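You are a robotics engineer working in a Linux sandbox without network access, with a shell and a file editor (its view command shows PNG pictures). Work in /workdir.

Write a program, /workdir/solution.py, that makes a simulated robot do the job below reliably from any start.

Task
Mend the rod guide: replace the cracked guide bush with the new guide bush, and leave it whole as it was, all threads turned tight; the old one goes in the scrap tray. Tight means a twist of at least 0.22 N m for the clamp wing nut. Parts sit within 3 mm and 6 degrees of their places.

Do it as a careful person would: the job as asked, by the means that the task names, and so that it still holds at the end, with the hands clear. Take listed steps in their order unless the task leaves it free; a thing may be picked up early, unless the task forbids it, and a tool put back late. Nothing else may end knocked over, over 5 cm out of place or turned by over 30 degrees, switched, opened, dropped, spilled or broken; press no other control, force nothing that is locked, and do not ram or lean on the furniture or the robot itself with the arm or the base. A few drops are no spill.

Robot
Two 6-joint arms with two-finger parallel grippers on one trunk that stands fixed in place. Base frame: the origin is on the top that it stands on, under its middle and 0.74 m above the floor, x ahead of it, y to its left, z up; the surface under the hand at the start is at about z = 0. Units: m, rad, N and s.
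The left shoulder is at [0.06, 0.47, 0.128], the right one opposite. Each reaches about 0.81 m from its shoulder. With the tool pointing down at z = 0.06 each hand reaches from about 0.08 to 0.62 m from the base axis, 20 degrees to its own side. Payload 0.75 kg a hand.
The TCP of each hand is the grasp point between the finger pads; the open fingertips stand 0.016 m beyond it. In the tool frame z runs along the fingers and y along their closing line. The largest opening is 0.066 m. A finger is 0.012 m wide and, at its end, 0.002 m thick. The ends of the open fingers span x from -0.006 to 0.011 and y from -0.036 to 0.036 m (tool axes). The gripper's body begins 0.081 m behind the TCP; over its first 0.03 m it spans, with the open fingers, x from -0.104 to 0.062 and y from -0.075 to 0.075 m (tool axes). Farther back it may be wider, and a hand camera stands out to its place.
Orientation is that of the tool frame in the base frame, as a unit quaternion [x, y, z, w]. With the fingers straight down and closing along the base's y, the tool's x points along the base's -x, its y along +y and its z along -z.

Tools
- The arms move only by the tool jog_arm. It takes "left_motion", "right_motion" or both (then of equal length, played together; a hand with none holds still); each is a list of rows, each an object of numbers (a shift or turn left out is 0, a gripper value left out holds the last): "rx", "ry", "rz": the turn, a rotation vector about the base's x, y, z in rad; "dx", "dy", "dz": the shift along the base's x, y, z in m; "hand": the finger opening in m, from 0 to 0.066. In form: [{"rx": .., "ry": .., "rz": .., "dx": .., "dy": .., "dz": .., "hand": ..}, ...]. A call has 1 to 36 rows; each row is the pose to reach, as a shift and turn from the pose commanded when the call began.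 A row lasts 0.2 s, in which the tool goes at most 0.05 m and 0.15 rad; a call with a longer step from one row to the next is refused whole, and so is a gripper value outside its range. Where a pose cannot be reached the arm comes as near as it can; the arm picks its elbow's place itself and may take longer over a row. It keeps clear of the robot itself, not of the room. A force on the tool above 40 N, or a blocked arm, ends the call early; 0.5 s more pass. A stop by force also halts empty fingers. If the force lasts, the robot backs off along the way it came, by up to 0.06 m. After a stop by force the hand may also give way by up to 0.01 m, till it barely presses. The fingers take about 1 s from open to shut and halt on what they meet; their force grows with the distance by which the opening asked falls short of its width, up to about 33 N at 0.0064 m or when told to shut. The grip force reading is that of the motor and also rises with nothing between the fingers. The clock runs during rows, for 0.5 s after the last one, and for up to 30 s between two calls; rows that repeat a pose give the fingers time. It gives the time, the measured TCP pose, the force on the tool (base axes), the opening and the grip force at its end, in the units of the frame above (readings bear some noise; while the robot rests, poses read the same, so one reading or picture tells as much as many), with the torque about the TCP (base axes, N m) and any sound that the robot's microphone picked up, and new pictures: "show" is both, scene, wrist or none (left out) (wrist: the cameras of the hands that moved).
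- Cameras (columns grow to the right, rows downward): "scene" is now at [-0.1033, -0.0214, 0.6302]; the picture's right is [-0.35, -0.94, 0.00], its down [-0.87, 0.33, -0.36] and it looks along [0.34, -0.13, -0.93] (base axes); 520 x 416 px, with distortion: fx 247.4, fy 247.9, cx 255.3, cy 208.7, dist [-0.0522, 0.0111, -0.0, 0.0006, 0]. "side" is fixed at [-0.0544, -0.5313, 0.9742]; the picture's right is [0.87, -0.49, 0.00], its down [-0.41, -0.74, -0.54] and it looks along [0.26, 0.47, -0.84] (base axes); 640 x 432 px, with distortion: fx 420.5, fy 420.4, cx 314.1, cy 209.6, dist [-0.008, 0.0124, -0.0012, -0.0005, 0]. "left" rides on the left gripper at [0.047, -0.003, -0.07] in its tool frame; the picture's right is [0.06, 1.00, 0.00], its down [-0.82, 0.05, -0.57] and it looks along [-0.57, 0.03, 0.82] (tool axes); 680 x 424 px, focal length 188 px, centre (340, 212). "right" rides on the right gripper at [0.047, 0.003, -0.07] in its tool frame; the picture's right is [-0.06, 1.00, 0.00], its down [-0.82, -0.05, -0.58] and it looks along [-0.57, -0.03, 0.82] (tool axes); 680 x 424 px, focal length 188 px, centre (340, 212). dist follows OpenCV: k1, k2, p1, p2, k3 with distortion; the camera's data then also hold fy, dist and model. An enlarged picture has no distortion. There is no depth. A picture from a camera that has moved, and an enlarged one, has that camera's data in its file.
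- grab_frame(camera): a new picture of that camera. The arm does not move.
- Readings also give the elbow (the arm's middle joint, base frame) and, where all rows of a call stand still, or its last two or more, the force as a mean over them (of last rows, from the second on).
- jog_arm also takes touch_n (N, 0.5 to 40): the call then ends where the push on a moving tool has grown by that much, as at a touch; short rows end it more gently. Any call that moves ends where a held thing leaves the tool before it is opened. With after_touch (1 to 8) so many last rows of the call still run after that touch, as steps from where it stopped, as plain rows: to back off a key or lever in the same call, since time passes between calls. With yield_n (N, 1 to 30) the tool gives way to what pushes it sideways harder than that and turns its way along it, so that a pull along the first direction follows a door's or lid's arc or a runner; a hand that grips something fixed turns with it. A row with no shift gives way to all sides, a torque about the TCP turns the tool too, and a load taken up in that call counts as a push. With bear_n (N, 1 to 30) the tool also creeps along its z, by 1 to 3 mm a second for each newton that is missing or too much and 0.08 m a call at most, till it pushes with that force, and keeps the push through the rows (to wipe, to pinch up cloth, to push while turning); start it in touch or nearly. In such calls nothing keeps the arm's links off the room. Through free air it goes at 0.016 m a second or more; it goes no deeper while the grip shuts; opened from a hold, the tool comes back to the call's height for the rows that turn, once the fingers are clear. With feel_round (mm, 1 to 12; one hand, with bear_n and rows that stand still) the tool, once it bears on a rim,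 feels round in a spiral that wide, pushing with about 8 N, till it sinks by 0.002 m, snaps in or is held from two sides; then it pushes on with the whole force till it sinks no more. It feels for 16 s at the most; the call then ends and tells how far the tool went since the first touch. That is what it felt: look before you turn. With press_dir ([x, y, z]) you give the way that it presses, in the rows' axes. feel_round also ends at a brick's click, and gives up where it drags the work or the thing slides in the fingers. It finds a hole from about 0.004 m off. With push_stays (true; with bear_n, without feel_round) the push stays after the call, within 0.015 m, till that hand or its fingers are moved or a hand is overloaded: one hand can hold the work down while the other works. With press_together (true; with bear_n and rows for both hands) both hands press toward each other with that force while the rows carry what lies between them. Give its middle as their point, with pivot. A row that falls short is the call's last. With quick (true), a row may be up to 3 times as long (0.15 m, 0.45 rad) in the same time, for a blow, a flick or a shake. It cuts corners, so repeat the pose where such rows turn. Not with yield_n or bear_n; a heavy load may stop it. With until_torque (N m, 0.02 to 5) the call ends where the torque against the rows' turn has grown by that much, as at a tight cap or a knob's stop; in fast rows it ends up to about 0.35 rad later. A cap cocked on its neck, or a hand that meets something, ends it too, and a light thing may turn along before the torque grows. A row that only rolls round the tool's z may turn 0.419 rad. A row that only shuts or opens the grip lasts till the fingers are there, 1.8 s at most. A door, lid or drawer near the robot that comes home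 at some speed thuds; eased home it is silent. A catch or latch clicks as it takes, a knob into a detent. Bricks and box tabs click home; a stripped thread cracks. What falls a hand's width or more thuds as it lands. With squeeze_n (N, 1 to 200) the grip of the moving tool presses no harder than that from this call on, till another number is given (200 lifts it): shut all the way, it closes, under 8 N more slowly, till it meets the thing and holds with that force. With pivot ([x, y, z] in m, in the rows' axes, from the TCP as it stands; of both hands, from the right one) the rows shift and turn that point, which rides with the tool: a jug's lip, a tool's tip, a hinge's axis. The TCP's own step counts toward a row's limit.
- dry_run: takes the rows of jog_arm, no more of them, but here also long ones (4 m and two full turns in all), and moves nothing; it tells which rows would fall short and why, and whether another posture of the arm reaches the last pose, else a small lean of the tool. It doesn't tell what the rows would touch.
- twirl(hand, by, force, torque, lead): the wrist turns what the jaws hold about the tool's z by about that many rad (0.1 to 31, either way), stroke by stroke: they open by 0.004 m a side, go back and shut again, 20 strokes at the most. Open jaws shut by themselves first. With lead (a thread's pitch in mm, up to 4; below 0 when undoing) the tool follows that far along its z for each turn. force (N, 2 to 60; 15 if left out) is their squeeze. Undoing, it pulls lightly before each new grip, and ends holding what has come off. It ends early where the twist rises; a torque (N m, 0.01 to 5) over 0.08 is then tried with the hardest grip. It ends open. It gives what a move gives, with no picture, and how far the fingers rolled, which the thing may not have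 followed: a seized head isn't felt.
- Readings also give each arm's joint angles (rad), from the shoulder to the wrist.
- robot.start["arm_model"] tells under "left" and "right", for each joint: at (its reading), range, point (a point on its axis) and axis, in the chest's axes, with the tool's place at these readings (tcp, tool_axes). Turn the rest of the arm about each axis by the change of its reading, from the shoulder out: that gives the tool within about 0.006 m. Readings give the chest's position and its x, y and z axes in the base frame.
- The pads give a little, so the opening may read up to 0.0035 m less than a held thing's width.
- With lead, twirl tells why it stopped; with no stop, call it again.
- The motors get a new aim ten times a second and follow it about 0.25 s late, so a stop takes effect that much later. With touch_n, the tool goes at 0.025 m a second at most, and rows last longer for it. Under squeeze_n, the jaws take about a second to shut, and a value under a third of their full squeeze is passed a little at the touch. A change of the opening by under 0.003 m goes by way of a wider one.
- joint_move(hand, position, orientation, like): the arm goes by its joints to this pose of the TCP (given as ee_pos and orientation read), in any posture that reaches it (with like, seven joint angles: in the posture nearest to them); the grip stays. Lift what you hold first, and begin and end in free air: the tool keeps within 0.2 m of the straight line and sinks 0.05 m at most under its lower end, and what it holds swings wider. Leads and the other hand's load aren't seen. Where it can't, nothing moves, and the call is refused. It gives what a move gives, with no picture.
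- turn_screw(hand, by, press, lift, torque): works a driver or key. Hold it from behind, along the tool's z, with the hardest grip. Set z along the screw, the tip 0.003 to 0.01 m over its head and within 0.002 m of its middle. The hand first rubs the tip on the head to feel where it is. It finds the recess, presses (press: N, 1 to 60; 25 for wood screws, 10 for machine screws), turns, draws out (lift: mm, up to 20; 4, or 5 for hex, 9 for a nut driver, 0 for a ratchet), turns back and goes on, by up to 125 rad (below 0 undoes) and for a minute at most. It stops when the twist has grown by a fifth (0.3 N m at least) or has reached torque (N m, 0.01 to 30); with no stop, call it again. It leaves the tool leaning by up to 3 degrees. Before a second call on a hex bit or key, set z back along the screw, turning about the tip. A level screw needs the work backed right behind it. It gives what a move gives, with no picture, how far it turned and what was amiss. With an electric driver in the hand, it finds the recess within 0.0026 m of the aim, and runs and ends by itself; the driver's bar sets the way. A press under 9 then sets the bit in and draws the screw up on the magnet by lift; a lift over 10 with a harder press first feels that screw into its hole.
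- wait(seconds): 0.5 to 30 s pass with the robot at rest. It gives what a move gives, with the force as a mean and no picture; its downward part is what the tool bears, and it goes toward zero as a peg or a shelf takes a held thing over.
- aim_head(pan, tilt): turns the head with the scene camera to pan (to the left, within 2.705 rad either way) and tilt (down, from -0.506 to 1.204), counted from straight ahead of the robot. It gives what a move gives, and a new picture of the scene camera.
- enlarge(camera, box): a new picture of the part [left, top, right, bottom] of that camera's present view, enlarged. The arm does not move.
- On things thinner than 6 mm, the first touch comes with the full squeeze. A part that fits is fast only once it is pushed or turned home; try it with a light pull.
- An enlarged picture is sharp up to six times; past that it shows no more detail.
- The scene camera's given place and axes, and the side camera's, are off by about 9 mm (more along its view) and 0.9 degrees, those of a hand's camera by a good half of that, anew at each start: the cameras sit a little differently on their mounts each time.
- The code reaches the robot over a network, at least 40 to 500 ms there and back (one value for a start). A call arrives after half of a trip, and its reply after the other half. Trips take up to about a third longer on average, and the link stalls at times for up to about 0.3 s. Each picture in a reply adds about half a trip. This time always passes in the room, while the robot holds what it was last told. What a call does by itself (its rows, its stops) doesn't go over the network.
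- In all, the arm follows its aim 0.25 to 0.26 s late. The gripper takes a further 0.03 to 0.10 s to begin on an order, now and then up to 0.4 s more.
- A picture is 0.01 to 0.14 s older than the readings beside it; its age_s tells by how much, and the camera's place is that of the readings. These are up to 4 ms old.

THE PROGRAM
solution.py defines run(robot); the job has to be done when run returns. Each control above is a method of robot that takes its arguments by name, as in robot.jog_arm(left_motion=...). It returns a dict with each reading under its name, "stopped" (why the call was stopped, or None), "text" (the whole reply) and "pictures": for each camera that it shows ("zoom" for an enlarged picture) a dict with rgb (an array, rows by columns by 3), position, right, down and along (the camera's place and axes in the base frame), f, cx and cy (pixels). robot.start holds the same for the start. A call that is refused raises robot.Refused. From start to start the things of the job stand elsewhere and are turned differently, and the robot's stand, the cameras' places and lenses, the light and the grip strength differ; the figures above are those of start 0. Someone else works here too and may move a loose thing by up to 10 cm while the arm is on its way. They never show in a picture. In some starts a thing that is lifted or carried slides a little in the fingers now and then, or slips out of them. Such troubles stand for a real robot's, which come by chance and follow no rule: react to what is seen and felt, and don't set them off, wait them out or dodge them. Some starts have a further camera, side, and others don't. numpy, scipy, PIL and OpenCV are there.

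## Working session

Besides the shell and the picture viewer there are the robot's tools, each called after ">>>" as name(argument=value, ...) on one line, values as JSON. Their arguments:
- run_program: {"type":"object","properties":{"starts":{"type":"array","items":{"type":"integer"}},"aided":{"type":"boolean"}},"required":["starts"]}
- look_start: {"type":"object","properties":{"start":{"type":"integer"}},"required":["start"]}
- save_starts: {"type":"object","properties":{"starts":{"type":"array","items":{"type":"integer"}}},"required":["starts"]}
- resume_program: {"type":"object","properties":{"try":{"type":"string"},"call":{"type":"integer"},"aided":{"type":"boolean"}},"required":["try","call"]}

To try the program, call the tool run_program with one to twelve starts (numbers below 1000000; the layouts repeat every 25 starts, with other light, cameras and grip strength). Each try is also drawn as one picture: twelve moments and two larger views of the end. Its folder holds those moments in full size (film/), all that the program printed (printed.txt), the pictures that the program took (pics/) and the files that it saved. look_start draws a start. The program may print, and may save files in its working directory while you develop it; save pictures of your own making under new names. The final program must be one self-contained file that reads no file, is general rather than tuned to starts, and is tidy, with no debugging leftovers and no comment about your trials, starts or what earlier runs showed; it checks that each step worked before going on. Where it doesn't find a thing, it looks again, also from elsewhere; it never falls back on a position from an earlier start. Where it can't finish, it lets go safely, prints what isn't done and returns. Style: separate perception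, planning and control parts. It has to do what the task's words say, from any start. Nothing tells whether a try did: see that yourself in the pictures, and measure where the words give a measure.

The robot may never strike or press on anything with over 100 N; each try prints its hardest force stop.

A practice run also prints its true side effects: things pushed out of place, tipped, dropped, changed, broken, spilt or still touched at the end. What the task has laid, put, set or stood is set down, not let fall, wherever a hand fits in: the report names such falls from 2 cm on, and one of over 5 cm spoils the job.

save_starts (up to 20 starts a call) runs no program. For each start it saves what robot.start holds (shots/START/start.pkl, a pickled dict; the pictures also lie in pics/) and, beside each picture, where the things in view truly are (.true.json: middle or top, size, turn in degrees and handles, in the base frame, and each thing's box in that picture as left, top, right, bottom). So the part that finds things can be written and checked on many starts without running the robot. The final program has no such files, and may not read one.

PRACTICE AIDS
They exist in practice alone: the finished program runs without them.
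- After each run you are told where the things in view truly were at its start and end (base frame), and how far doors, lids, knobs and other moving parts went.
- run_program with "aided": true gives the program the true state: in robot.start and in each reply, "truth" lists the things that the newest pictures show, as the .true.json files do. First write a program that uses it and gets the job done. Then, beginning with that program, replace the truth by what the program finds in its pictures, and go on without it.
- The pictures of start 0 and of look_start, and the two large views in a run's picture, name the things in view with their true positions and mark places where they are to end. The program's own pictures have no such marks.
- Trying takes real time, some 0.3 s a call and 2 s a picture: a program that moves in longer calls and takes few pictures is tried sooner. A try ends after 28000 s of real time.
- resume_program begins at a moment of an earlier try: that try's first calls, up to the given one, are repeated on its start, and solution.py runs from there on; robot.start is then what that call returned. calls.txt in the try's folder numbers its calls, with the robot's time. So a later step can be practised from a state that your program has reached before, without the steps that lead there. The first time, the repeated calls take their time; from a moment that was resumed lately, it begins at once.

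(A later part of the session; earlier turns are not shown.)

```bash
cd /workdir; cat src/a_geom.py src/b_shapes.py src/c_models.py
```

```text
import cv2
import numpy as np
from scipy.spatial.transform import Rotation

MM = 0.001
DEG = np.pi / 180
X, Y, Z = np.eye(3)


# ----------------------------------------------------------------------------
# Geometry: poses are 4 x 4 matrices
# ----------------------------------------------------------------------------

def pose(position=(0, 0, 0), rotation=None):
    T = np.eye(4)
    T[:3, 3] = position
    if rotation is not None:
        T[:3, :3] = rotation
    return T


def turn(vector):
    return Rotation.from_rotvec(np.asarray(vector, float)).as_matrix()


def turn_vector(rotation):
    return Rotation.from_matrix(rotation[:3, :3]).as_rotvec()


def flat_pose(x, y, z=0.0, yaw=0.0):
    return pose((x, y, z), turn(Z * yaw))


def inv(T):
    R = T[:3, :3].T
    return pose(-R @ T[:3, 3], R)


def apply(T, points):
    return np.asarray(points, float) @ T[:3, :3].T + T[:3, 3]


def nudge(step):
    """Small motion (shift, turn) as a pose."""
    return pose(step[:3], turn(step[3:]))


def difference(A, B):
    """The motion (shift, turn) in the axes of A that leads from A to B."""
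    D = inv(A) @ B
    return np.r_[D[:3, 3], turn_vector(D)]


def unit(v):
    v = np.asarray(v, float)
    return v / np.maximum(np.linalg.norm(v, axis=-1, keepdims=True), 1e-12)


def norm(v):
    return float(np.linalg.norm(v))


def wrap(angle, period=2 * np.pi):
    return (angle + period / 2) % period - period / 2


def heading(vector):
    return float(np.arctan2(vector[1], vector[0]))


def pointing_down(yaw):
    """Tool axes with the fingers straight down and the tool's x at this heading."""
    c, s = np.cos(yaw), np.sin(yaw)
    return np.array([[c, s, 0], [s, -c, 0], [0, 0, -1.0]])


def between(a, b):
    """The least rotation that takes direction a to direction b."""
    axis = np.cross(unit(a), unit(b))
    return turn(unit(axis) * np.arctan2(norm(axis), unit(a) @ unit(b)))


# ----------------------------------------------------------------------------
# Shapes: each gives its edges as seen from an eye, and tells what it hides
# ----------------------------------------------------------------------------

SKIN = 0.35 * MM


def line_points(a, b, step):
    a, b = np.asarray(a, float), np.asarray(b, float)
    n = max(1, int(round(norm(b - a) / step)))
    t = (np.arange(n) + 0.5)[:, None] / n
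    return a + t * (b - a), np.tile(unit(b - a), (n, 1))


def ring_points(centre, axis, radius, step):
    u = unit(np.cross(axis, X if abs(axis[0]) < 0.9 else Y))
    v = np.cross(axis, u)
    n = max(10, int(2 * np.pi * radius / step))
    a = (np.arange(n) + 0.5)[:, None] * 2 * np.pi / n
    return centre + radius * (np.cos(a) * u + np.sin(a) * v), np.cos(a) * v - np.sin(a) * u


def joined(pieces):
    pieces = list(pieces)
    if not pieces:
        return np.zeros((0, 3)), np.zeros((0, 3))
    return np.vstack([p for p, _ in pieces]), np.vstack([t for _, t in pieces])


class Lines:
    """Free edges that hide nothing."""

    def __init__(self, segments):
        self.segments = [(np.asarray(a, float), np.asarray(b, float)) for a, b in segments]

    def edges(self, eye, step):
        return joined(line_points(a, b, step) for a, b in self.segments)

    def hides(self, eye, points):
        return np.zeros(len(points), bool)


class Prism(Lines):
    """A convex outline, drawn out along a vector. A rounded one shows only the ribs on its silhouette."""

    def __init__(self, outline, along, rounded=False, drawn=True):
        low = np.asarray(outline, float)
        along = np.asarray(along, float)
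        high = low + along
        following = np.roll(low, -1, axis=0)
        super().__init__(list(zip(low, following)) + list(zip(high, following + along)))
        self.ribs, self.rounded, self.drawn = list(zip(low, high)), rounded, drawn
        normals = np.vstack([unit(np.cross(following - low, along)), unit(along), unit(along)])
        anchors = np.vstack([low, low[0], high[0]])
        middle = low.mean(0) + along / 2
        self.normals = normals * np.sign(((anchors - middle) * normals).sum(1))[:, None]
        self.offsets = (self.normals * anchors).sum(1) - SKIN

    def edges(self, eye, step):
        facing = (self.normals @ eye > self.offsets)[:-2]
        ribs = [rib for k, rib in enumerate(self.ribs) if facing[k] != facing[k - 1] or not self.rounded]
        return joined(line_points(a, b, step) for a, b in (self.segments + ribs) * self.drawn)

    def hides(self, eye, points):
        slope = (points - eye) @ self.normals.T
        slope = np.where(np.abs(slope) < 1e-12, 1e-12, slope)
        t = (self.offsets - self.normals @ eye) / slope
        enter = np.where(slope < 0, t, 0).max(1)
        leave = np.where(slope > 0, t, 1).min(1)
        return np.maximum(enter, 0) < np.minimum(leave, 1)


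def box(x, y, z, drawn=True):
    corners = [(x[0], y[0], z[0]), (x[1], y[0], z[0]), (x[1], y[1], z[0]), (x[0], y[1], z[0])]
    return Prism(corners, (0, 0, z[1] - z[0]), drawn=drawn)


class Cylinder:
    """A cylinder from a to b, whose radius may shrink by taper on the way."""

    def __init__(self, a, b, radius, rims=(True, True), taper=0.0):
        self.a, self.b = np.asarray(a, float), np.asarray(b, float)
        self.radii, self.radius, self.rims = (radius, radius - taper), radius - taper, rims
        self.axis, self.length = unit(self.b - self.a), norm(self.b - self.a)

    def edges(self, eye, step):
        pieces = [ring_points(c, self.axis, r, step)
                  for c, r, shown in zip((self.a, self.b), self.radii, self.rims) if shown]
        out = eye - self.a - self.axis * ((eye - self.a) @ self.axis)
        if norm(out) > 1.5 * self.radius:
            c = self.radius / norm(out)
            for side in (-1, 1):
                n = c * unit(out) + side * np.sqrt(1 - c * c) * np.cross(self.axis, unit(out))
                pieces.append(line_points(self.a + self.radii[0] * n, self.b + self.radii[1] * n, step))
        return joined(pieces)

    def hides(self, eye, points):
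        o, d = eye - self.a, points - eye
        oa, da = o @ self.axis, d @ self.axis
        op, dp = o - oa * self.axis, d - da[:, None] * self.axis
        A, B = (dp * dp).sum(1) + 1e-15, dp @ op
        root = B * B - A * (op @ op - (self.radius - SKIN) ** 2)
        half = np.sqrt(np.maximum(root, 0))
        da = np.where(np.abs(da) < 1e-12, 1e-12, da)
        t0, t1 = (SKIN - oa) / da, (self.length - SKIN - oa) / da
        enter = np.maximum(np.maximum((-B - half) / A, np.minimum(t0, t1)), 0)
        leave = np.minimum(np.minimum((-B + half) / A, np.maximum(t0, t1)), 1)
        return (root > 0) & (enter < leave)


class Ring(Lines):
    """A circular edge that hides nothing."""

    def __init__(self, centre, axis, radius):
        self.centre, self.axis, self.radius = np.asarray(centre, float), axis, radius

    def edges(self, eye, step):
        return ring_points(self.centre, self.axis, self.radius, step)


class Ball:
    def __init__(self, centre, radius):
        self.centre, self.radius = np.asarray(centre, float), radius

    def edges(self, eye, step):
        c = min(self.radius / norm(eye - self.centre), 0.99)
        axis = unit(eye - self.centre)
        return ring_points(self.centre + axis * c * self.radius, axis, self.radius * np.sqrt(1 - c * c), step)

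    def hides(self, eye, points):
        d = points - eye
        t = np.clip(d @ (self.centre - eye) / (d * d).sum(1), 0, 1)
        return np.linalg.norm(eye + t[:, None] * d - self.centre, axis=1) < self.radius - SKIN


class Body:
    """Shapes that move as one."""

    def __init__(self, *shapes):
        self.shapes = shapes

    def edges(self, eye, step):
        return joined(s.edges(eye, step) for s in self.shapes)

    def hides(self, eye, points):
        hidden = np.zeros(len(points), bool)
        for s in self.shapes:
            hidden |= s.hides(eye, points)
        return hidden


class Placed:
    """A body at a pose, itself usable as a shape."""

    def __init__(self, body, T, drawn=True):
        self.body, self.T, self.back, self.drawn = body, T, inv(T), drawn

    def edges(self, eye, step):
        if not self.drawn:
            return joined([])
        points, tangents = self.body.edges(apply(self.back, eye), step)
        return apply(self.T, points), tangents @ self.T[:3, :3].T

    def hides(self, eye, points):
        return self.body.hides(apply(self.back, eye), apply(self.back, points))



# ----------------------------------------------------------------------------
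# Models. The guide's frame: origin under the plate's middle, x along the rod to its knob
# ----------------------------------------------------------------------------

def mm(*values):
    return np.array(values, float) * MM


PLATE_TOP = 12 * MM
ROD_HEIGHT = 42 * MM
CLAMP_TOP = 59 * MM
STUD_TOP = 77.5 * MM
TRAY_FLOOR = 4 * MM
SADDLE = mm(-40, 0, 42)
STUDS = (mm(-40, -42, 0), mm(-40, 42, 0))
HUB_RADIUS = 8.85 * MM
HUB_HEIGHT = 12.8 * MM
BUSH_LENGTH = 35 * MM
BUSH_RADIUS = 17 * MM
KNOB = mm(103, 0, 0)
KNOB_RADIUS = 11 * MM


def base_model():
    rim = [((6, 26), (82, 26)), ((-54, 58), (-24, 58))]
    shapes = [
        box(mm(-100, 100), mm(-65, 65), mm(0, 12)),
        Lines([(mm(a[0], s * a[1], 18), mm(b[0], s * b[1], 18)) for a, b in rim for s in (-1, 1)]),
        Lines([(mm(92.3, -15, 18), mm(92.3, 15, 18)), (mm(-63, -45, 18), mm(-63, 45, 18))]),
        box(mm(42.6, 64.3), mm(-16, 16), mm(18, 57.7)),
        box(mm(-52, -28), mm(-54, 54), mm(18, 28), drawn=False),
    ]
    for s in (-1, 1):
        corners = [mm(-52, s * 14, 42), mm(-52, s * 54, 42), mm(-28, s * 54, 42), mm(-28, s * 14, 42)]
        shapes += [
            box(mm(-52, -28), np.sort(mm(s * 14, s * 54)), mm(18, 42), drawn=False),
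            Lines(list(zip(corners, corners[1:])) + [(c, c - mm(0, 0, 24)) for c in corners[1:3]]),
            Cylinder(mm(-40, s * 42, 42), mm(-40, s * 42, STUD_TOP / MM), 4 * MM, rims=(False, True)),
        ]
    return Body(*shapes)


def nut_model():
    """Origin in the middle of the underside, wings along x."""
    wing = [(8.4, 4.1), (17.8, 9), (20.15, 20), (19.4, 22.4), (16.8, 24), (12.6, 24.2), (10.35, 22.5), (7.2, 12.8)]
    wings = [Prism([mm(s * x, -1.9, z) for x, z in wing], mm(0, 3.8, 0), rounded=True) for s in (-1, 1)]
    hub = Cylinder(np.zeros(3), Z * HUB_HEIGHT, HUB_RADIUS, taper=0.3 * MM)
    return Body(hub, Ring(Z * HUB_HEIGHT, Z, 5.15 * MM), *wings)


def clamp_model():
    """Origin in the middle of the underside, long side along y."""
    holes = [Ring(mm(0, s * 42, 17), Z, 5 * MM) for s in (-1, 1)]
    return Body(box(mm(-12, 12), mm(-54, 54), mm(0, 17)), *holes)


def bush_model():
    """Origin in the middle, bore along x."""
    flanges = [Cylinder(mm(s * 12.9, 0, 0), X * s * BUSH_LENGTH / 2, BUSH_RADIUS) for s in (-1, 1)]
    return Body(Cylinder(mm(-12.9, 0, 0), mm(12.9, 0, 0), 12 * MM, rims=(False, False)), *flanges)


def rod_model():
    """Origin on the rod's axis, over the plate's middle when the rod is at its place."""
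    return Body(
        Cylinder(mm(-77, 0, 0), mm(72.5, 0, 0), 7 * MM, rims=(False, False)),
        Cylinder(mm(72.5, 0, 0), mm(77.7, 0, 0), 11 * MM),
        Cylinder(mm(77.7, 0, 0), mm(94, 0, 0), 5 * MM, rims=(False, False)),
        Ball(KNOB, KNOB_RADIUS))


def tray_model():
    """Origin in the middle of the underside."""
    wall = Body(box(mm(62, 65), mm(-65, 65), mm(0, 30)))
    return Body(*[Placed(wall, flat_pose(0, 0, 0, k * np.pi / 2)) for k in range(4)])


class Kind:
    """A sort of thing: its shape, how it looks, and the ways it can lie on a level surface."""

    def __init__(self, body, middle, radius, rests, colour=None, period=np.pi, round_about_x=False):
        self.body, self.middle, self.radius = body, middle, radius
        self.rests, self.colour, self.period, self.round_about_x = rests, colour, period, round_about_x


BASE = Kind(base_model(), mm(0, 0, 12), 0.11, [pose()], "blue", 2 * np.pi)
TRAY = Kind(tray_model(), mm(0, 0, 15), 0.08, [pose()], "red", np.pi / 2)
ROD = Kind(rod_model(), mm(60, 0, 0), 0.06, [], round_about_x=True)
BUSH = Kind(bush_model(), mm(0, 0, 0), 0.022, [pose(Z * BUSH_RADIUS)], "yellow", round_about_x=True)
OLD_BUSH = Kind(bush_model(), mm(0, 0, 0), 0.022, BUSH.rests, round_about_x=True)
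CLAMP = Kind(clamp_model(), mm(0, 0, 8.5), 0.056, [pose()])
NUT = Kind(nut_model(), mm(0, 0, 12), 0.022, [pose()])

FINGER_END = 16 * MM
FULL_OPENING = 66 * MM


def finger_edges(opening):
    """The straight edges of both fingers that the hand's camera sees, in the tool's frame."""
    segments = []
    for s in (-1, 1):
        corners = mm((-1.05, -0.1, 16), (8.75, 0, 16.1), (-21.3, 5.65, -40), (8.75, 1.6, 16.1), (14.8, 15.1, -14))
        near, far, root, back, ridge = (corners + Y * opening / 2) * (1, s, 1)
        for a, b, first, last in ((near, far, 0.12, 0.88), (near, root, 0.03, 0.9), (back, ridge, 0.05, 0.9)):
            segments.append((a + first * (b - a), a + last * (b - a)))
    return Body(Lines(segments))


def finger_hulls(opening):
    """Points whose convex hulls cover the fingers."""
    tip = mm((-1.4, 0, 16), (8.4, 0, 16), (8.4, 1.6, 16), (14.3, 15.1, -14), (14.3, 3, -14),
             (-27, 7, -54), (-27, 34, -54), (20, 34, -54), (20, 7, -54))
    root = mm((14.3, 15.1, -14), (14.3, 3, -14), (19, 34, -22), (23, 48, -38), (24, 52, -58), (24, 7, -58),
              (-27, 7, -58), (-27, 52, -58))
    return [(part + Y * opening / 2) * (1, s, 1) for part in (tip, root) for s in (-1, 1)]
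```

```bash
cd /workdir; cat src/d_view.py src/e_sight.py
```

```text
# ----------------------------------------------------------------------------
# Perception: pictures, and fitting a body's edges to them
# ----------------------------------------------------------------------------

class View:
    """One picture, free of distortion, with its camera's pose."""

    def __init__(self, picture):
        rgb = np.ascontiguousarray(picture["rgb"])
        self.f, self.centre = float(picture["f"]), np.array([picture["cx"], picture["cy"]]) - 0.5
        if picture.get("dist") is not None:
            cx, cy = self.centre
            given = np.array([[self.f, 0, cx], [0, picture.get("fy", self.f), cy], [0, 0, 1]])
            wanted = np.array([[self.f, 0, cx], [0, self.f, cy], [0, 0, 1]])
            rgb = cv2.undistort(rgb, given, np.asarray(picture["dist"], float), None, wanted)
        axes = np.column_stack([picture["right"], picture["down"], picture["along"]])
        self.camera = pose(picture["position"], Rotation.from_matrix(axes).as_matrix())
        self.rgb = rgb
        self.size = np.array(rgb.shape[1::-1])
        self.smooth = cv2.GaussianBlur(rgb.astype(np.float32), (0, 0), 0.6)
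        self.blocked = np.zeros(rgb.shape[:2], np.uint8)
        self._slopes = {}

    def project(self, points):
        points = np.asarray(points, float)
        return points[..., :2] / np.maximum(points[..., 2:], 1e-4) * self.f + self.centre

    def rays(self, pixels):
        flat = (np.asarray(pixels, float) - self.centre) / self.f
        return np.concatenate([flat, np.ones(flat.shape[:-1] + (1,))], axis=-1)

    def pixels(self, points):
        """Where points of the room show."""
        return self.project(apply(inv(self.camera), points))

    def on_level(self, pixel, height):
        """Where a pixel's ray meets a level plane."""
        ray = self.camera[:3, :3] @ self.rays(pixel)
        return self.camera[:3, 3] + ray * (height - self.camera[2, 3]) / min(ray[2], -1e-6)

    def scale(self, point):
        """Pixels per metre at a point of the room."""
        return self.f / max(apply(inv(self.camera), point)[2], 0.02)

    def frame(self, camera, point, radius):
        """The box to enlarge so that a ball round this point fills it, with the camera at that pose."""
        point = apply(inv(camera), point)
        half = self.size / 2 * np.clip(2 * radius * self.f / max(point[2], 0.02) / self.size[1], 0.2, 1)
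        middle = np.clip(self.project(point), half, self.size - half)
        return [int(round(v)) for v in (*(middle - half), *(middle + half))]

    def sample(self, image, pixels):
        pixels = np.asarray(pixels, np.float32)
        return cv2.remap(image, pixels[..., 0], pixels[..., 1], cv2.INTER_LINEAR,
                         borderMode=cv2.BORDER_REPLICATE)

    def free(self, pixels, margin=3):
        inside = ((pixels >= margin) & (pixels < self.size - 1 - margin)).all(-1)
        at = np.clip(np.round(pixels), 0, self.size - 1).astype(int)
        return inside & (self.blocked[at[..., 1], at[..., 0]] == 0)

    def edge_maps(self, blur):
        """For eight directions of the edge's normal, how near each pixel is to such an edge."""
        if blur not in self._slopes:
            image = cv2.GaussianBlur(self.smooth, (0, 0), 0.8)
            gx, gy = cv2.Sobel(image, -1, 1, 0) / 8, cv2.Sobel(image, -1, 0, 1) / 8
            xx, yy, xy = (gx * gx).sum(2), (gy * gy).sum(2), (gx * gy).sum(2)
            direction = 0.5 * np.arctan2(2 * xy, xx - yy)
            strength = np.sqrt(xx + yy) / (6 + 0.06 * image.mean(2))
            strength = np.clip(2 * strength - 0.5, 0, 1) * (self.blocked == 0)
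            disc = cv2.getStructuringElement(cv2.MORPH_ELLIPSE, (2 * (blur // 2) + 1,) * 2)
            maps = []
            for k in range(8):
                near = np.exp(-(wrap(direction - k * np.pi / 8, np.pi) / 0.33) ** 2)
                spread = cv2.dilate((strength * near).astype(np.float32), disc)
                maps.append(cv2.GaussianBlur(spread, (0, 0), 0.4 * blur + 0.3))
            self._slopes[blur] = np.array(maps)
        return self._slopes[blur]


class Outline:
    """The edge points of a body that a view shows, with the body at pose T in the camera's axes."""

    def __init__(self, view, body, T, others=(), spacing=4.0):
        eye = inv(T)[:3, 3]
        step = max(spacing * norm(eye) / view.f, 0.5 * MM)
        points, tangents = body.edges(eye, step)
        keep = (apply(T, points)[:, 2] > 0.015) & view.free(view.project(apply(T, points)))
        points, tangents = points[keep], tangents[keep]
        keep = np.abs((unit(points - eye) * tangents).sum(1)) < 0.93
        for shape in (body, *others):
            keep &= ~shape.hides(eye, points)
        self.view, self.points, self.tangents = view, points[keep], tangents[keep]

    def keep(self, chosen):
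        self.points, self.tangents = self.points[chosen], self.tangents[chosen]

    def at(self, T):
        """Pixels of the points and the edges' normals there."""
        pixels = self.view.project(apply(T, self.points))
        along = unit(self.view.project(apply(T, self.points + 1e-4 * self.tangents)) - pixels)
        return pixels, np.column_stack([-along[:, 1], along[:, 0]])

    def score(self, T, blur):
        """Mean edge evidence under the outline, 0 to 1."""
        if len(self.points) == 0:
            return 0.0
        pixels, normals = self.at(T)
        bins = np.round(np.arctan2(normals[:, 1], normals[:, 0]) * 8 / np.pi).astype(int) % 8
        at = np.clip(np.round(pixels), 0, self.view.size - 1).astype(int)
        return float(self.view.edge_maps(blur)[bins, at[:, 1], at[:, 0]].mean())

    def best_shift(self, T, reach, stride, blur):
        """The shift in pixels under which the outline finds most evidence, and that evidence."""
        pixels, normals = self.at(T)
        bins = np.round(np.arctan2(normals[:, 1], normals[:, 0]) * 8 / np.pi).astype(int) % 8
        steps = np.arange(-(reach // stride), reach // stride + 1) * stride
        at = np.round(pixels).astype(int)
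        columns = np.clip(at[:, 0, None, None] + steps[None, None, :], 0, self.view.size[0] - 1)
        rows = np.clip(at[:, 1, None, None] + steps[None, :, None], 0, self.view.size[1] - 1)
        evidence = self.view.edge_maps(blur)[bins[:, None, None], rows, columns].mean(0)
        row, column = np.unravel_index(evidence.argmax(), evidence.shape)
        return np.array([steps[column], steps[row]], float), float(evidence.max())

    def search(self, T, reach):
        """Looks along each normal for an edge: its pixel, the normal and a weight (0 if none)."""
        view = self.view
        pixels, normals = self.at(T)
        offsets = np.arange(-reach - 1.5, reach + 1.6, 0.5)
        line = pixels[:, None] + offsets[None, :, None] * normals[:, None]
        along = np.column_stack([normals[:, 1], -normals[:, 0]])[:, None]
        profile = sum(view.sample(view.smooth, line + k * along) for k in (-1.5, 0, 1.5)) / 3
        slope = np.linalg.norm(profile[:, 2:] - profile[:, :-2], axis=2)
        left, middle, right = slope[:, :-2], slope[:, 1:-1], slope[:, 2:]
        strength = middle / (5 + 0.05 * profile[:, 2:-2].mean(2))
        peak = (middle > left) & (middle >= right) & (strength > 0.45) & view.free(line[:, 2:-2], 1)
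        offsets = offsets[2:-2]
        merit = peak * np.minimum(strength, 2.5) * np.exp(-0.5 * (offsets / (0.7 * reach)) ** 2)
        rows, best = np.arange(len(pixels)), merit.argmax(1)
        a, b, c = left[rows, best], middle[rows, best], right[rows, best]
        found = offsets[best] + 0.25 * (a - c) / np.minimum(a - 2 * b + c, -1e-6) * peak[rows, best]
        weight = peak[rows, best] * np.minimum(strength[rows, best] / 1.5, 1)
        return pixels + found[:, None] * normals, normals, weight

    def misfit(self, T, targets, normals):
        """Distances from the found edges in pixels, and their change with a small motion of the body."""
        q = apply(T, self.points)
        residual = ((self.view.project(q) - targets) * normals).sum(1)
        gradient = np.column_stack([normals, -(normals * q[:, :2]).sum(1) / q[:, 2]]) * self.view.f / q[:, 2:]
        gradient = gradient @ T[:3, :3]
        return residual, np.hstack([gradient, np.cross(self.points, gradient)])


class Fit:
    """Result of fitting: the body's pose, the share and count of edge points met, and how sure the pose is."""

    def __init__(self, T, share=0.0, count=0, information=None):
        self.T, self.share, self.count = T, share, count
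        self.information = np.zeros((6, 6)) if information is None else information


def spread_of(shift, height, tilt, yaw):
    """How far a pose may be off, from millimetres and degrees."""
    return np.r_[shift * MM, shift * MM, height * MM, tilt * DEG, tilt * DEG, yaw * DEG]


def refine(view, body, start, spread, others, reaches=(8, 6, 4, 3, 2), spacing=3.0):
    """Fits the body's pose in the room to the picture's edges; others may hide it."""
    turned = np.kron(np.eye(2), start[:3, :3])
    stiffness = turned.T @ np.diag(1 / spread ** 2) @ turned
    T = prior = inv(view.camera) @ start
    coarseness = float(np.clip(0.25 * MM * view.scale(start[:3, 3]), 1, 2))
    for reach in np.array(reaches) * coarseness:
        outline = Outline(view, body, T, [Placed(others, inv(view.camera @ T))], spacing)
        if len(outline.points) < 12:
            return Fit(start)
        targets, normals, weight = outline.search(T, reach)
        for scale in (0.6 * reach, 0.4 * reach, 0.25 * reach):
            residual, jacobian = outline.misfit(T, targets, normals)
            w = weight / (1 + (residual / scale) ** 2) ** 2 / max(1.0, 0.5 * reach) ** 2
            information = jacobian.T @ (w[:, None] * jacobian)
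            pull = jacobian.T @ (w * residual) + stiffness @ difference(prior, T)
            T = T @ nudge(-np.linalg.solve(information + stiffness, pull))
    met = (weight > 0) & (np.abs(outline.misfit(T, targets, normals)[0]) < coarseness)
    return Fit(view.camera @ T, float(met.mean()), int(met.sum()), information)


def best_fit(view, body, middle, trials, reach, spread, others):
    """Slides each trial pose level by up to this reach to where its outline suits best, and refines the best."""
    candidates = []
    for trial in trials:
        centre, T = apply(trial, middle), inv(view.camera) @ trial
        outline = Outline(view, body, T, [Placed(others, inv(trial))], spacing=5)
        if len(outline.points) > 15:
            pixels = int(np.ceil(reach * view.scale(centre)))
            shift, evidence = outline.best_shift(T, pixels, 2 + pixels // 35, 5)
            slid = pose(view.on_level(view.pixels(centre) + shift, centre[2]) - centre) @ trial
            candidates.append((evidence * (1 - 1 / np.sqrt(len(outline.points))), slid))
    candidates.sort(key=lambda c: -c[0])
    fits = [refine(view, body, trial, spread, others, (10, 7, 5, 4, 3, 2), 4.0) for _, trial in candidates[:6]]
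    return max(fits, key=lambda fit: fit.share, default=Fit(np.eye(4)))


def turned_about(T, point, vector):
    """Pose T turned about a point of its own, by a rotation vector in the room's axes."""
    centre, R = apply(T, point), turn(vector)
    return pose(centre - R @ centre, R) @ T


def nominal_mount(side):
    """The hand camera's pose in the tool's frame, as drawn."""
    s = 1 if side == "right" else -1
    axes = np.array([(-0.0596 * s, 0.9982, 0), (-0.8167, -0.0487 * s, -0.5749), (-0.5739, -0.0344 * s, 0.8182)])
    return pose(mm(47.2, 2.8 * s, -69.8), Rotation.from_matrix(axes.T).as_matrix())


def find_mount(side, shots):
    """The hand camera's true pose in the tool's frame, from (view, opening) pairs; None if unsure."""
    drawn = inv(nominal_mount(side))
    view, opening = shots[0]
    candidates = []
    for depth in np.arange(-0.04, 0.041, 0.002):
        T = pose(Z * depth) @ drawn
        outline = Outline(view, finger_edges(opening), T, spacing=5)
        outline.keep(outline.points[:, 2] > -5 * MM)
        if len(outline.points) > 8:
            shift, evidence = outline.best_shift(T, 45, 2, 3)
            candidates.append((evidence, pose(np.r_[shift * (0.09 + depth) / view.f, 0]) @ T))
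    T = max(candidates, key=lambda c: c[0])[1]
    stiffness = np.diag(1 / np.r_[[0.03] * 3, [0.7 * DEG] * 3] ** 2)
    for reach in (10, 7, 5, 3, 2, 2):
        outlines = [Outline(v, finger_edges(w), T, spacing=5) for v, w in shots]
        found = [o.search(T, reach) for o in outlines]
        for scale in (0.6 * reach, 0.3 * reach):
            information, pull, met = stiffness.copy(), stiffness @ difference(drawn, T), []
            for outline, (targets, normals, weight) in zip(outlines, found):
                residual, jacobian = outline.misfit(T, targets, normals)
                w = weight / (1 + (residual / scale) ** 2) ** 2
                information += jacobian.T @ (w[:, None] * jacobian)
                pull += jacobian.T @ (w * residual)
                met += list((weight > 0) & (np.abs(residual) < 1.2))
            T = T @ nudge(-np.linalg.solve(information, pull))
    return inv(T) if np.mean(met) > 0.7 else None


def block_fingers(view, mount, opening):
    for hull in finger_hulls(opening):
        points = apply(inv(mount), hull)
        points[:, 2] = np.maximum(points[:, 2], 4 * MM)
        cv2.fillConvexPoly(view.blocked, cv2.convexHull(view.project(points).astype(np.int32)), 1)
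    view.blocked = cv2.dilate(view.blocked, np.ones((7, 7), np.uint8))


class Plan:
    """A picture laid flat on the table, to pick out colours and free room."""

    CELL = 3 * MM
    POINTS = np.stack(np.meshgrid(np.arange(-0.12, 0.63, CELL), np.arange(-0.51, 0.51, CELL), indexing="ij"), -1)

    def __init__(self, view, height=0.0):
        points = np.dstack([self.POINTS, np.full(self.POINTS.shape[:2], height)])
        pixels = view.pixels(points)
        self.seen = view.free(pixels) & (apply(inv(view.camera), points)[..., 2] > 0.02)
        logs = np.log(view.sample(view.smooth, np.clip(pixels, -10, 5000)) + 8)
        self.red, self.blue = logs[..., 0] - logs[..., 1], logs[..., 2] - logs[..., 1]

    def coloured(self, colour):
        masks = {"blue": (self.red < -0.07) & (self.blue > 0.03),
                 "red": self.red > 0.38,
                 "yellow": (self.blue < -0.95) & (self.red < 0.42)}
        return masks[colour] & self.seen

    def bare(self):
        """Where the table's wood shows."""
        woody = self.seen & (self.red > 0.03) & (self.red < 0.35) & (self.blue < -0.2) & (self.blue > -0.7)
        if not woody.any():
            return woody
        red, blue = self.red - np.median(self.red[woody]), self.blue - np.median(self.blue[woody])
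        wood = self.seen & (np.abs(red) < 0.13) & (blue > -0.3) & (blue < 0.15)
        return cv2.medianBlur(wood.astype(np.uint8), 3) > 0

    def patches(self, mask, radius, count):
        """The middles of the patches of about this radius that stand out most from their surroundings."""
        mask = mask.astype(np.float32)
        inner, outer = (cv2.GaussianBlur(mask, (0, 0), k * radius / self.CELL) for k in (0.5, 1.2))
        merit, found = inner - outer, []
        while len(found) < count and merit.max() > 0.06:
            found.append(self.POINTS[np.unravel_index(merit.argmax(), merit.shape)])
            merit[np.linalg.norm(self.POINTS - found[-1], axis=2) < 1.5 * radius] = 0
        return found

    @classmethod
    def depth(cls, mask):
        """How far inside the mask each cell lies; below zero outside it."""
        inside, outside = (cv2.distanceTransform(m.astype(np.uint8), cv2.DIST_L2, 5) for m in (mask, ~mask))
        return np.clip(inside - outside, -1e3, 1e3) * cls.CELL

    @classmethod
    def read(cls, chart, points):
        cells = np.round((np.asarray(points)[..., :2] - cls.POINTS[0, 0]) / cls.CELL).astype(int)
        cells = np.clip(cells, 0, np.array(chart.shape) - 1)
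        return chart[cells[..., 0], cells[..., 1]]

    @classmethod
    def within(cls, T, low, high):
        """The cells under a rectangle in the frame T."""
        local = (cls.POINTS - T[:2, 3]) @ T[:2, :2]
        return ((local > low) & (local < high)).all(-1)
```

```bash
cd /workdir; cat src/f_bench.py src/g_chain.py src/h_estimate.py src/i_plan.py
```

```text
# ----------------------------------------------------------------------------
# Perception: what is known of the things
# ----------------------------------------------------------------------------

class Table:
    pose, up = np.eye(4), Z


class Part:
    """A thing whose pose T is kept in the frame of its holder: the table, the guide or a hand."""

    up = Z

    def __init__(self, name, kind, holder=None, T=None):
        self.name, self.kind, self.holder, self.T = name, kind, holder, T
        self.as_built = False

    @property
    def pose(self):
        return self.holder.pose @ self.T

    @property
    def middle(self):
        return apply(self.pose, self.kind.middle)

    def put(self, holder, where=None):
        self.T = inv(holder.pose) @ (self.pose if where is None else where)
        self.holder, self.as_built = holder, False
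        x = self.T[:3, 0]
        if self.kind.round_about_x and abs(x[2]) < 0.9:
            z = unit(holder.up - x * (x @ holder.up))
            self.T[:3, :3] = np.column_stack([x, np.cross(z, x), z])


class Bench:
    """The things of the job, and measuring them in pictures."""

    GOOD, FAIR = 0.7, 0.55

    def __init__(self):
        self.guide = Part("rod guide", BASE)
        self.tray = Part("scrap tray", TRAY)
        self.new_bush = Part("new bush", BUSH)
        self.rod = Part("rod", ROD, self.guide, pose(Z * ROD_HEIGHT))
        self.clamp = Part("clamp", CLAMP, self.guide, pose(SADDLE))
        self.old_bush = Part("cracked bush", OLD_BUSH, self.guide, pose(SADDLE))
        self.nuts = [Part("wing nut", NUT, self.guide, pose(stud + Z * CLAMP_TOP)) for stud in STUDS]
        self.parts = [self.guide, self.tray, self.new_bush, self.rod, self.clamp, self.old_bush, *self.nuts]
        self.rod.as_built = self.clamp.as_built = self.old_bush.as_built = True

    def others(self, *left_out):
        """What may hide the parts named, as one body in the room's frame."""
        known = [p for p in self.parts if p.holder and p.holder is not self.guide or p.holder and self.guide.holder]
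        return Body(*[Placed(p.kind.body, p.pose) for p in known if p not in left_out])

    def whole_guide(self):
        """The guide with the parts that have not been moved, and everything else."""
        built = [p for p in self.parts if p.as_built]
        return Body(BASE.body, *[Placed(p.kind.body, p.T) for p in built]), self.others(self.guide, *built)

    def sight(self, hand, view, insist):
        """Fits the guide in a hand's view, and so corrects both its pose and the hand's. Tells if it was found."""
        G, (body, others) = self.guide.pose, self.whole_guide()
        fit = refine(view, body, G, spread_of(4, 4, 1.2, 1.2), others, spacing=4.0)
        if insist and (fit.share < self.GOOD or hand.bearings.seen_at is None):
            trials = [pose(Z * z) @ G @ flat_pose(0, 0, 0, yaw * DEG)
                      for z in mm(-20, -10, 0, 10, 20) for yaw in range(-9, 10, 3)]
            wide = best_fit(view, body, BASE.middle, trials, 0.05, spread_of(10, 10, 3.5, 3.5), others)
            fit = max(fit, wide, key=lambda f: f.share)
        note("sight", round(fit.share, 2), fit.count, mmdeg(difference(G, fit.T)), pic=(view, body, fit, others))
        if fit.share < (self.FAIR if insist else self.GOOD) or fit.count < 60:
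            return False
        seen = hand.mount @ inv(view.camera) @ fit.T
        self.guide.T = hand.bearings.learn(hand.arm.joints, G, seen, fit.information)
        view.camera = hand.camera
        return True

    def measure(self, view, part, spread):
        """Fits a part near its known pose, and keeps the result if it is good."""
        kind, start, others = part.kind, part.pose, self.others(part)
        fit = refine(view, kind.body, start, spread, others)
        if fit.share < self.GOOD:
            turns = [k * spread[3 + i] * start[:3, i] for i in range(kind.round_about_x, 3) for k in range(-4, 5) if k]
            trials = [start] + [turned_about(start, kind.middle, vector) for vector in turns]
            wide = best_fit(view, kind.body, kind.middle, trials, 3 * spread[0], spread, others)
            fit = wide if wide.share > fit.share + 0.05 else fit
        note("measure", part.name, round(fit.share, 2), fit.count, mmdeg(difference(start, fit.T)), pic=(view, kind.body, fit, others))
        if fit.share >= self.FAIR:
            part.put(part.holder, fit.T)
        return fit.share >= self.FAIR

    def search(self, view, part, near, closer):
        """Looks all over a view for a part, first near a point. closer(point, radius) gives a closer view."""
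        kind = part.kind
        body, others = self.whole_guide() if part is self.guide else (kind.body, self.others(part))
        height = apply(kind.rests[0], kind.middle)[2]
        plan = Plan(view, height)
        places = plan.patches(plan.coloured(kind.colour), kind.radius, 8)
        reach = 0.012 + 0.45 * kind.radius
        spread = spread_of(8, 6, 8, 8) if kind.radius < 0.06 else spread_of(10, 2, 0.5, 5)
        for place in sorted(places, key=lambda p: norm(p - near[:2]))[:4]:
            zoom = closer(np.r_[place, height], kind.radius + reach)
            trials = [flat_pose(*place, 0, yaw) @ rest
                      for rest in kind.rests for yaw in np.arange(0, kind.period, 7.5 * DEG)]
            fit = best_fit(zoom, body, kind.middle, trials, reach, spread, others)
            note("search", part.name, round(fit.share, 2), fit.count, mmdeg(difference(np.eye(4), fit.T)), pic=(zoom, body, fit, others))
            if fit.share >= self.FAIR:
                level = flat_pose(*fit.T[:2, 3], 0, heading(fit.T[:3, 0]))
                part.put(Table, fit.T if kind.radius < 0.06 else level)
                return True
        return False

# ----------------------------------------------------------------------------
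# Planning: an arm's kinematics
# ----------------------------------------------------------------------------

class Chain:
    """The six turning joints of one arm, from the robot's own model."""

    def __init__(self, start, side):
        model = start["arm_model"][side]
        chest = pose(start["chest position"], np.array(start["chest axes"], float).T)
        self.used = [i for i, axis in enumerate(model["axis"]) if norm(axis) > 0.5]
        self.axes = unit(np.array(model["axis"])[self.used]) @ chest[:3, :3].T
        self.points = apply(chest, np.array(model["point"])[self.used])
        self.at = np.array(model["at"])[self.used]
        self.low, self.high = np.array(model["range"])[self.used].T
        axes = Rotation.from_matrix(np.array(model["tool_axes"]).T).as_matrix()
        self.tool = chest @ pose(model["tcp"], axes)
        self.shoulder = self.points[1]

    def links(self, q):
        """Tool pose, and the axis and a point of each joint."""
        T, axes, points = np.eye(4), [], []
        for axis, point, R in zip(self.axes, self.points, turn(self.axes * (q - self.at)[:, None])):
            axes.append(T[:3, :3] @ axis)
            points.append(apply(T, point))
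            T = T @ pose(point - R @ point, R)
        return T @ self.tool, np.array(axes), np.array(points)

    def forward(self, q):
        """Tool pose, and its shift and turn in the base's axes per unit of each joint."""
        T, axes, points = self.links(q)
        return T, np.vstack([np.cross(axes, T[:3, 3] - points).T, axes.T])

    def tool_pose(self, q):
        return self.links(q)[0]

    def solve(self, T, q):
        """Joints near q that give pose T, or None."""
        q = np.array(q, float)
        for _ in range(40):
            now, J = self.forward(q)
            error = np.r_[T[:3, 3] - now[:3, 3], turn_vector(T[:3, :3] @ now[:3, :3].T)]
            if norm(error) < 1e-6:
                return q
            step = np.linalg.solve(J.T @ J + 1e-7 * np.eye(6), J.T @ error)
            q += step * min(1.0, 0.3 / np.abs(step).max())
        return None



class Bearings:
    """Where the tool truly is, given the joints' readings: a Kalman filter fed by sightings of the guide.

    Its state: an offset for each joint, a shift of the arm's foot, a small rest (shift, turn) that holds
    only near the posture of the latest sighting, and the guide's slide on the table since that sighting.
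    """

    REST = np.r_[[0.5 * MM] * 3, [0.15 * DEG] * 3]
    CREEP = np.r_[0.4 * MM, 0.4 * MM, 0.2 * DEG]
    SHOVE = np.r_[0.02, 0.02, 10 * DEG]

    def __init__(self, chain):
        self.chain = chain
        self.state = np.zeros(18)
        spread = np.r_[3 * DEG, [1.8 * DEG] * 5, 0.012, 0.012, 0.004, self.REST, np.zeros(3)]
        self.covariance = np.diag(spread ** 2)
        self.seen_at = None

    def _fading(self, q):
        return 0.0 if self.seen_at is None else float(np.exp(-2 * norm((q - self.seen_at)[:5])))

    def true_pose(self, q):
        rest = self.state[9:15] * self._fading(q)
        T = self.chain.tool_pose(q + self.state[:6])
        return pose(T[:3, 3] + self.state[6:9] + rest[:3], turn(rest[3:]) @ T[:3, :3])

    def joints_for(self, T, near):
        """The readings at which the tool is truly at T, or None."""
        q = np.array(near, float)
        for _ in range(2):
            rest = self.state[9:15] * self._fading(q)
            goal = pose(T[:3, 3] - self.state[6:9] - rest[:3], turn(-rest[3:]) @ T[:3, :3])
            q = self.chain.solve(goal, q + self.state[:6])
            if q is None:
                return None
            q = q - self.state[:6]
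        return q

    def _slope(self, q, guide):
        """The guide's seeming motion, in its own axes, per unit of state."""
        motion = np.hstack([self.chain.forward(q + self.state[:6])[1], np.eye(6)[:, :3], np.eye(6)])
        shift = motion[:3] + np.cross(motion[3:].T, guide[:3, 3] - self.true_pose(q)[:3, 3]).T
        back = -guide[:3, :3].T
        return np.hstack([np.vstack([back @ shift, back @ motion[3:]]), np.eye(6)[:, [0, 1, 5]]])

    def learn(self, q, guide, seen, information):
        """Takes in the guide's pose as seen from the tool. Returns the guide's pose on the table."""
        noise = np.linalg.inv(information / 6 + np.diag(1 / np.r_[[0.01] * 3, [0.05] * 3] ** 2))
        noise += np.diag(np.r_[[0.1 * MM] * 3, [0.05 * DEG] * 3] ** 2)
        fading = self._fading(q)
        scale = np.r_[np.ones(9), [fading] * 6, np.ones(3)]
        covariance = self.covariance * np.outer(scale, scale)
        covariance += np.diag(np.r_[np.zeros(9), self.REST ** 2 * max(1 - fading ** 2, 0.2), self.CREEP ** 2])
        prior = self.state = self.state * scale
        self.seen_at = q
        for attempt in range(3):
            H = self._slope(q, guide)
            moved = guide @ flat_pose(*self.state[15:17], 0, self.state[17])
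            surprise = difference(inv(self.true_pose(q)) @ moved, seen) + H @ (self.state - prior)
            if attempt == 0 and surprise @ np.linalg.solve(H @ covariance @ H.T + noise, surprise) > 20:
                covariance[15:, 15:] += np.diag(self.SHOVE ** 2)
            gain = covariance @ H.T @ np.linalg.inv(H @ covariance @ H.T + noise)
            self.state = prior + gain @ surprise
        self.covariance = covariance - gain @ H @ covariance
        slide, self.state[15:] = self.state[15:].copy(), 0
        return guide @ flat_pose(*slide[:2], 0, slide[2])


# ----------------------------------------------------------------------------
# Planning: grasps, free places and the hand's room
# ----------------------------------------------------------------------------

def from_above(tip, yaw):
    """The tool's pose with the fingers straight down and their ends at this point."""
    return pose(np.asarray(tip) + Z * FINGER_END, pointing_down(yaw))


def raised(T, height):
    return pose(Z * height) @ T


class Grip:
    """How a kind of part is held. grasps(pose) lists the tool poses that grip it."""

    def __init__(self, grasps, width, opening, overhang):
        self.grasps, self.width, self.opening, self.overhang = grasps, width, opening, overhang


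NUT_FINGER_HEIGHT = 3.5 * MM


def nut_grasps(P):
    return [P @ from_above(Z * NUT_FINGER_HEIGHT, yaw) for yaw in (0, np.pi)]


def clamp_grasps(P):
    return [P @ from_above(mm(0, s * 24, 5), s * np.pi / 2) for s in (-1, 1)]


def knob_grasps(P):
    return [from_above(apply(P, KNOB) - Z * 6 * MM, heading(s * P[:3, 0])) @ pose(-X * 3 * MM) for s in (-1, 1)]


def bush_grasps(P):
    return [P @ from_above(mm(0, -s * 3.5, 8), s * np.pi / 2) for s in (-1, 1)]


BUSH_GRIP = Grip(bush_grasps, BUSH_LENGTH, 0.048, 0.025)
GRIPS = {NUT: Grip(nut_grasps, 2 * HUB_RADIUS, 0.032, 0.004), CLAMP: Grip(clamp_grasps, 0.024, 0.042, 0.005),
         ROD: Grip(knob_grasps, 2 * KNOB_RADIUS, 0.04, 0.0), BUSH: BUSH_GRIP, OLD_BUSH: BUSH_GRIP}


class Room:
    """The bare table as the head saw it, the camera pole, and what stands tall at the table's far side."""

    HAND = mm((-104, -35, -90), (-104, 35, -90), (-35, -75, -90), (-35, 75, -90), (62, -45, -90), (62, 45, -90))
    POLE_RADIUS = 0.03
    MARGIN = 0.03

    def __init__(self, view, bench):
        self.bench = bench
        bare = cv2.morphologyEx(Plan(view).bare().astype(np.uint8), cv2.MORPH_OPEN, np.ones((7, 7), np.uint8)) > 0
        self.bare = bare & (Plan.POINTS[..., 0] > -0.02)
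        low = bare | Plan.within(bench.guide.pose, mm(-100, -65), mm(100, 65))
        self.ahead = Plan.depth(np.maximum.accumulate(low[::-1], axis=0)[::-1])

    def crowding(self, T):
        """By how much the gripper's body lacks a fair distance from the pole and the tall things."""
        hull = apply(T, self.HAND)
        pole = np.linalg.norm(hull[:, :2], axis=1).min() - self.POLE_RADIUS
        wall = (Plan.read(self.ahead, hull) + 0.3 * hull[:, 2]).min()
        return max(self.MARGIN - pole, 0) + max(self.MARGIN - wall, 0)

    def cost(self, hand, poses):
        joints = [hand.joints_for(T) for T in poses]
        if any(q is None or abs(q[5]) > 2.75 for q in joints):
            return np.inf
        return sum(10 * self.crowding(T) + 0.01 * q[5] ** 2 for T, q in zip(poses, joints))

    def easiest(self, hand, options):
        """Of several lists of tool poses, the index of the one that suits the arm best."""
        costs = [self.cost(hand, poses) for poses in options]
        if min(costs) == np.inf:
            raise Trouble(f"a place is out of the {hand.side} arm's reach")
        return int(np.argmin(costs))

    def free_place(self, part, near, hands):
        """A pose on the bare table, near a point and within these hands' reach, for the part that the first holds."""
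        bench, points = self.bench, Plan.POINTS
        taken = Plan.within(bench.guide.pose, mm(-120, -85), mm(120, 85))
        taken |= Plan.within(bench.guide.pose, mm(0, -25), mm(210, 25))
        for other in bench.parts:
            if other.holder is Table and other not in (part, bench.guide):
                taken |= np.linalg.norm(points - other.middle[:2], axis=2) < other.kind.radius
        depth = Plan.depth(self.bare & ~taken)
        cost = np.linalg.norm(points - near[:2], axis=2) + 5 * np.maximum(0.09 - self.ahead, 0)
        cost += 5 * np.maximum(0.15 - np.linalg.norm(points, axis=2), 0)
        for hand in hands:
            reach = np.linalg.norm(points - hand.chain.shoulder[:2], axis=2)
            cost += 20 * np.maximum(np.abs(reach - 0.375) - 0.16, 0)
        options = []
        for yaw in np.arange(0, 2 * np.pi, np.pi / 6):
            arm = turn(Z * yaw)[:2, 1] * max(part.kind.radius - 0.022, 0)
            room = np.min([Plan.read(depth, points + s * arm) for s in (-1, 0, 1)], axis=0)
            total = cost + 20 * np.maximum(0.036 - room, 0)
            place = flat_pose(*points[np.unravel_index(total.argmin(), total.shape)], 0, yaw) @ part.kind.rests[0]
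            options.append((total.min() + self.cost(hands[0], [place @ inv(part.T)]), place))
        total, place = min(options, key=lambda option: option[0])
        if total == np.inf:
            raise Trouble(f"there is no place for the {part.name}")
        return place

    def stroke_range(self, hand, tip):
        """The half turn of the wrist's roll in which the hand is least crowded over this point."""
        q = hand.joints_for(from_above(tip, heading(hand.chain.shoulder - tip)))
        if q is None:
            raise Trouble(f"a wing nut is out of the {hand.side} arm's reach")
        rolls = np.arange(-2.5, 2.51, 0.1)
        costs = [self.crowding(hand.bearings.true_pose(np.r_[q[:5], r])) + 0.0003 * r * r for r in rolls]
        low = rolls[np.convolve(costs, np.ones(32), "valid").argmin()]
        return low, low + np.pi
```

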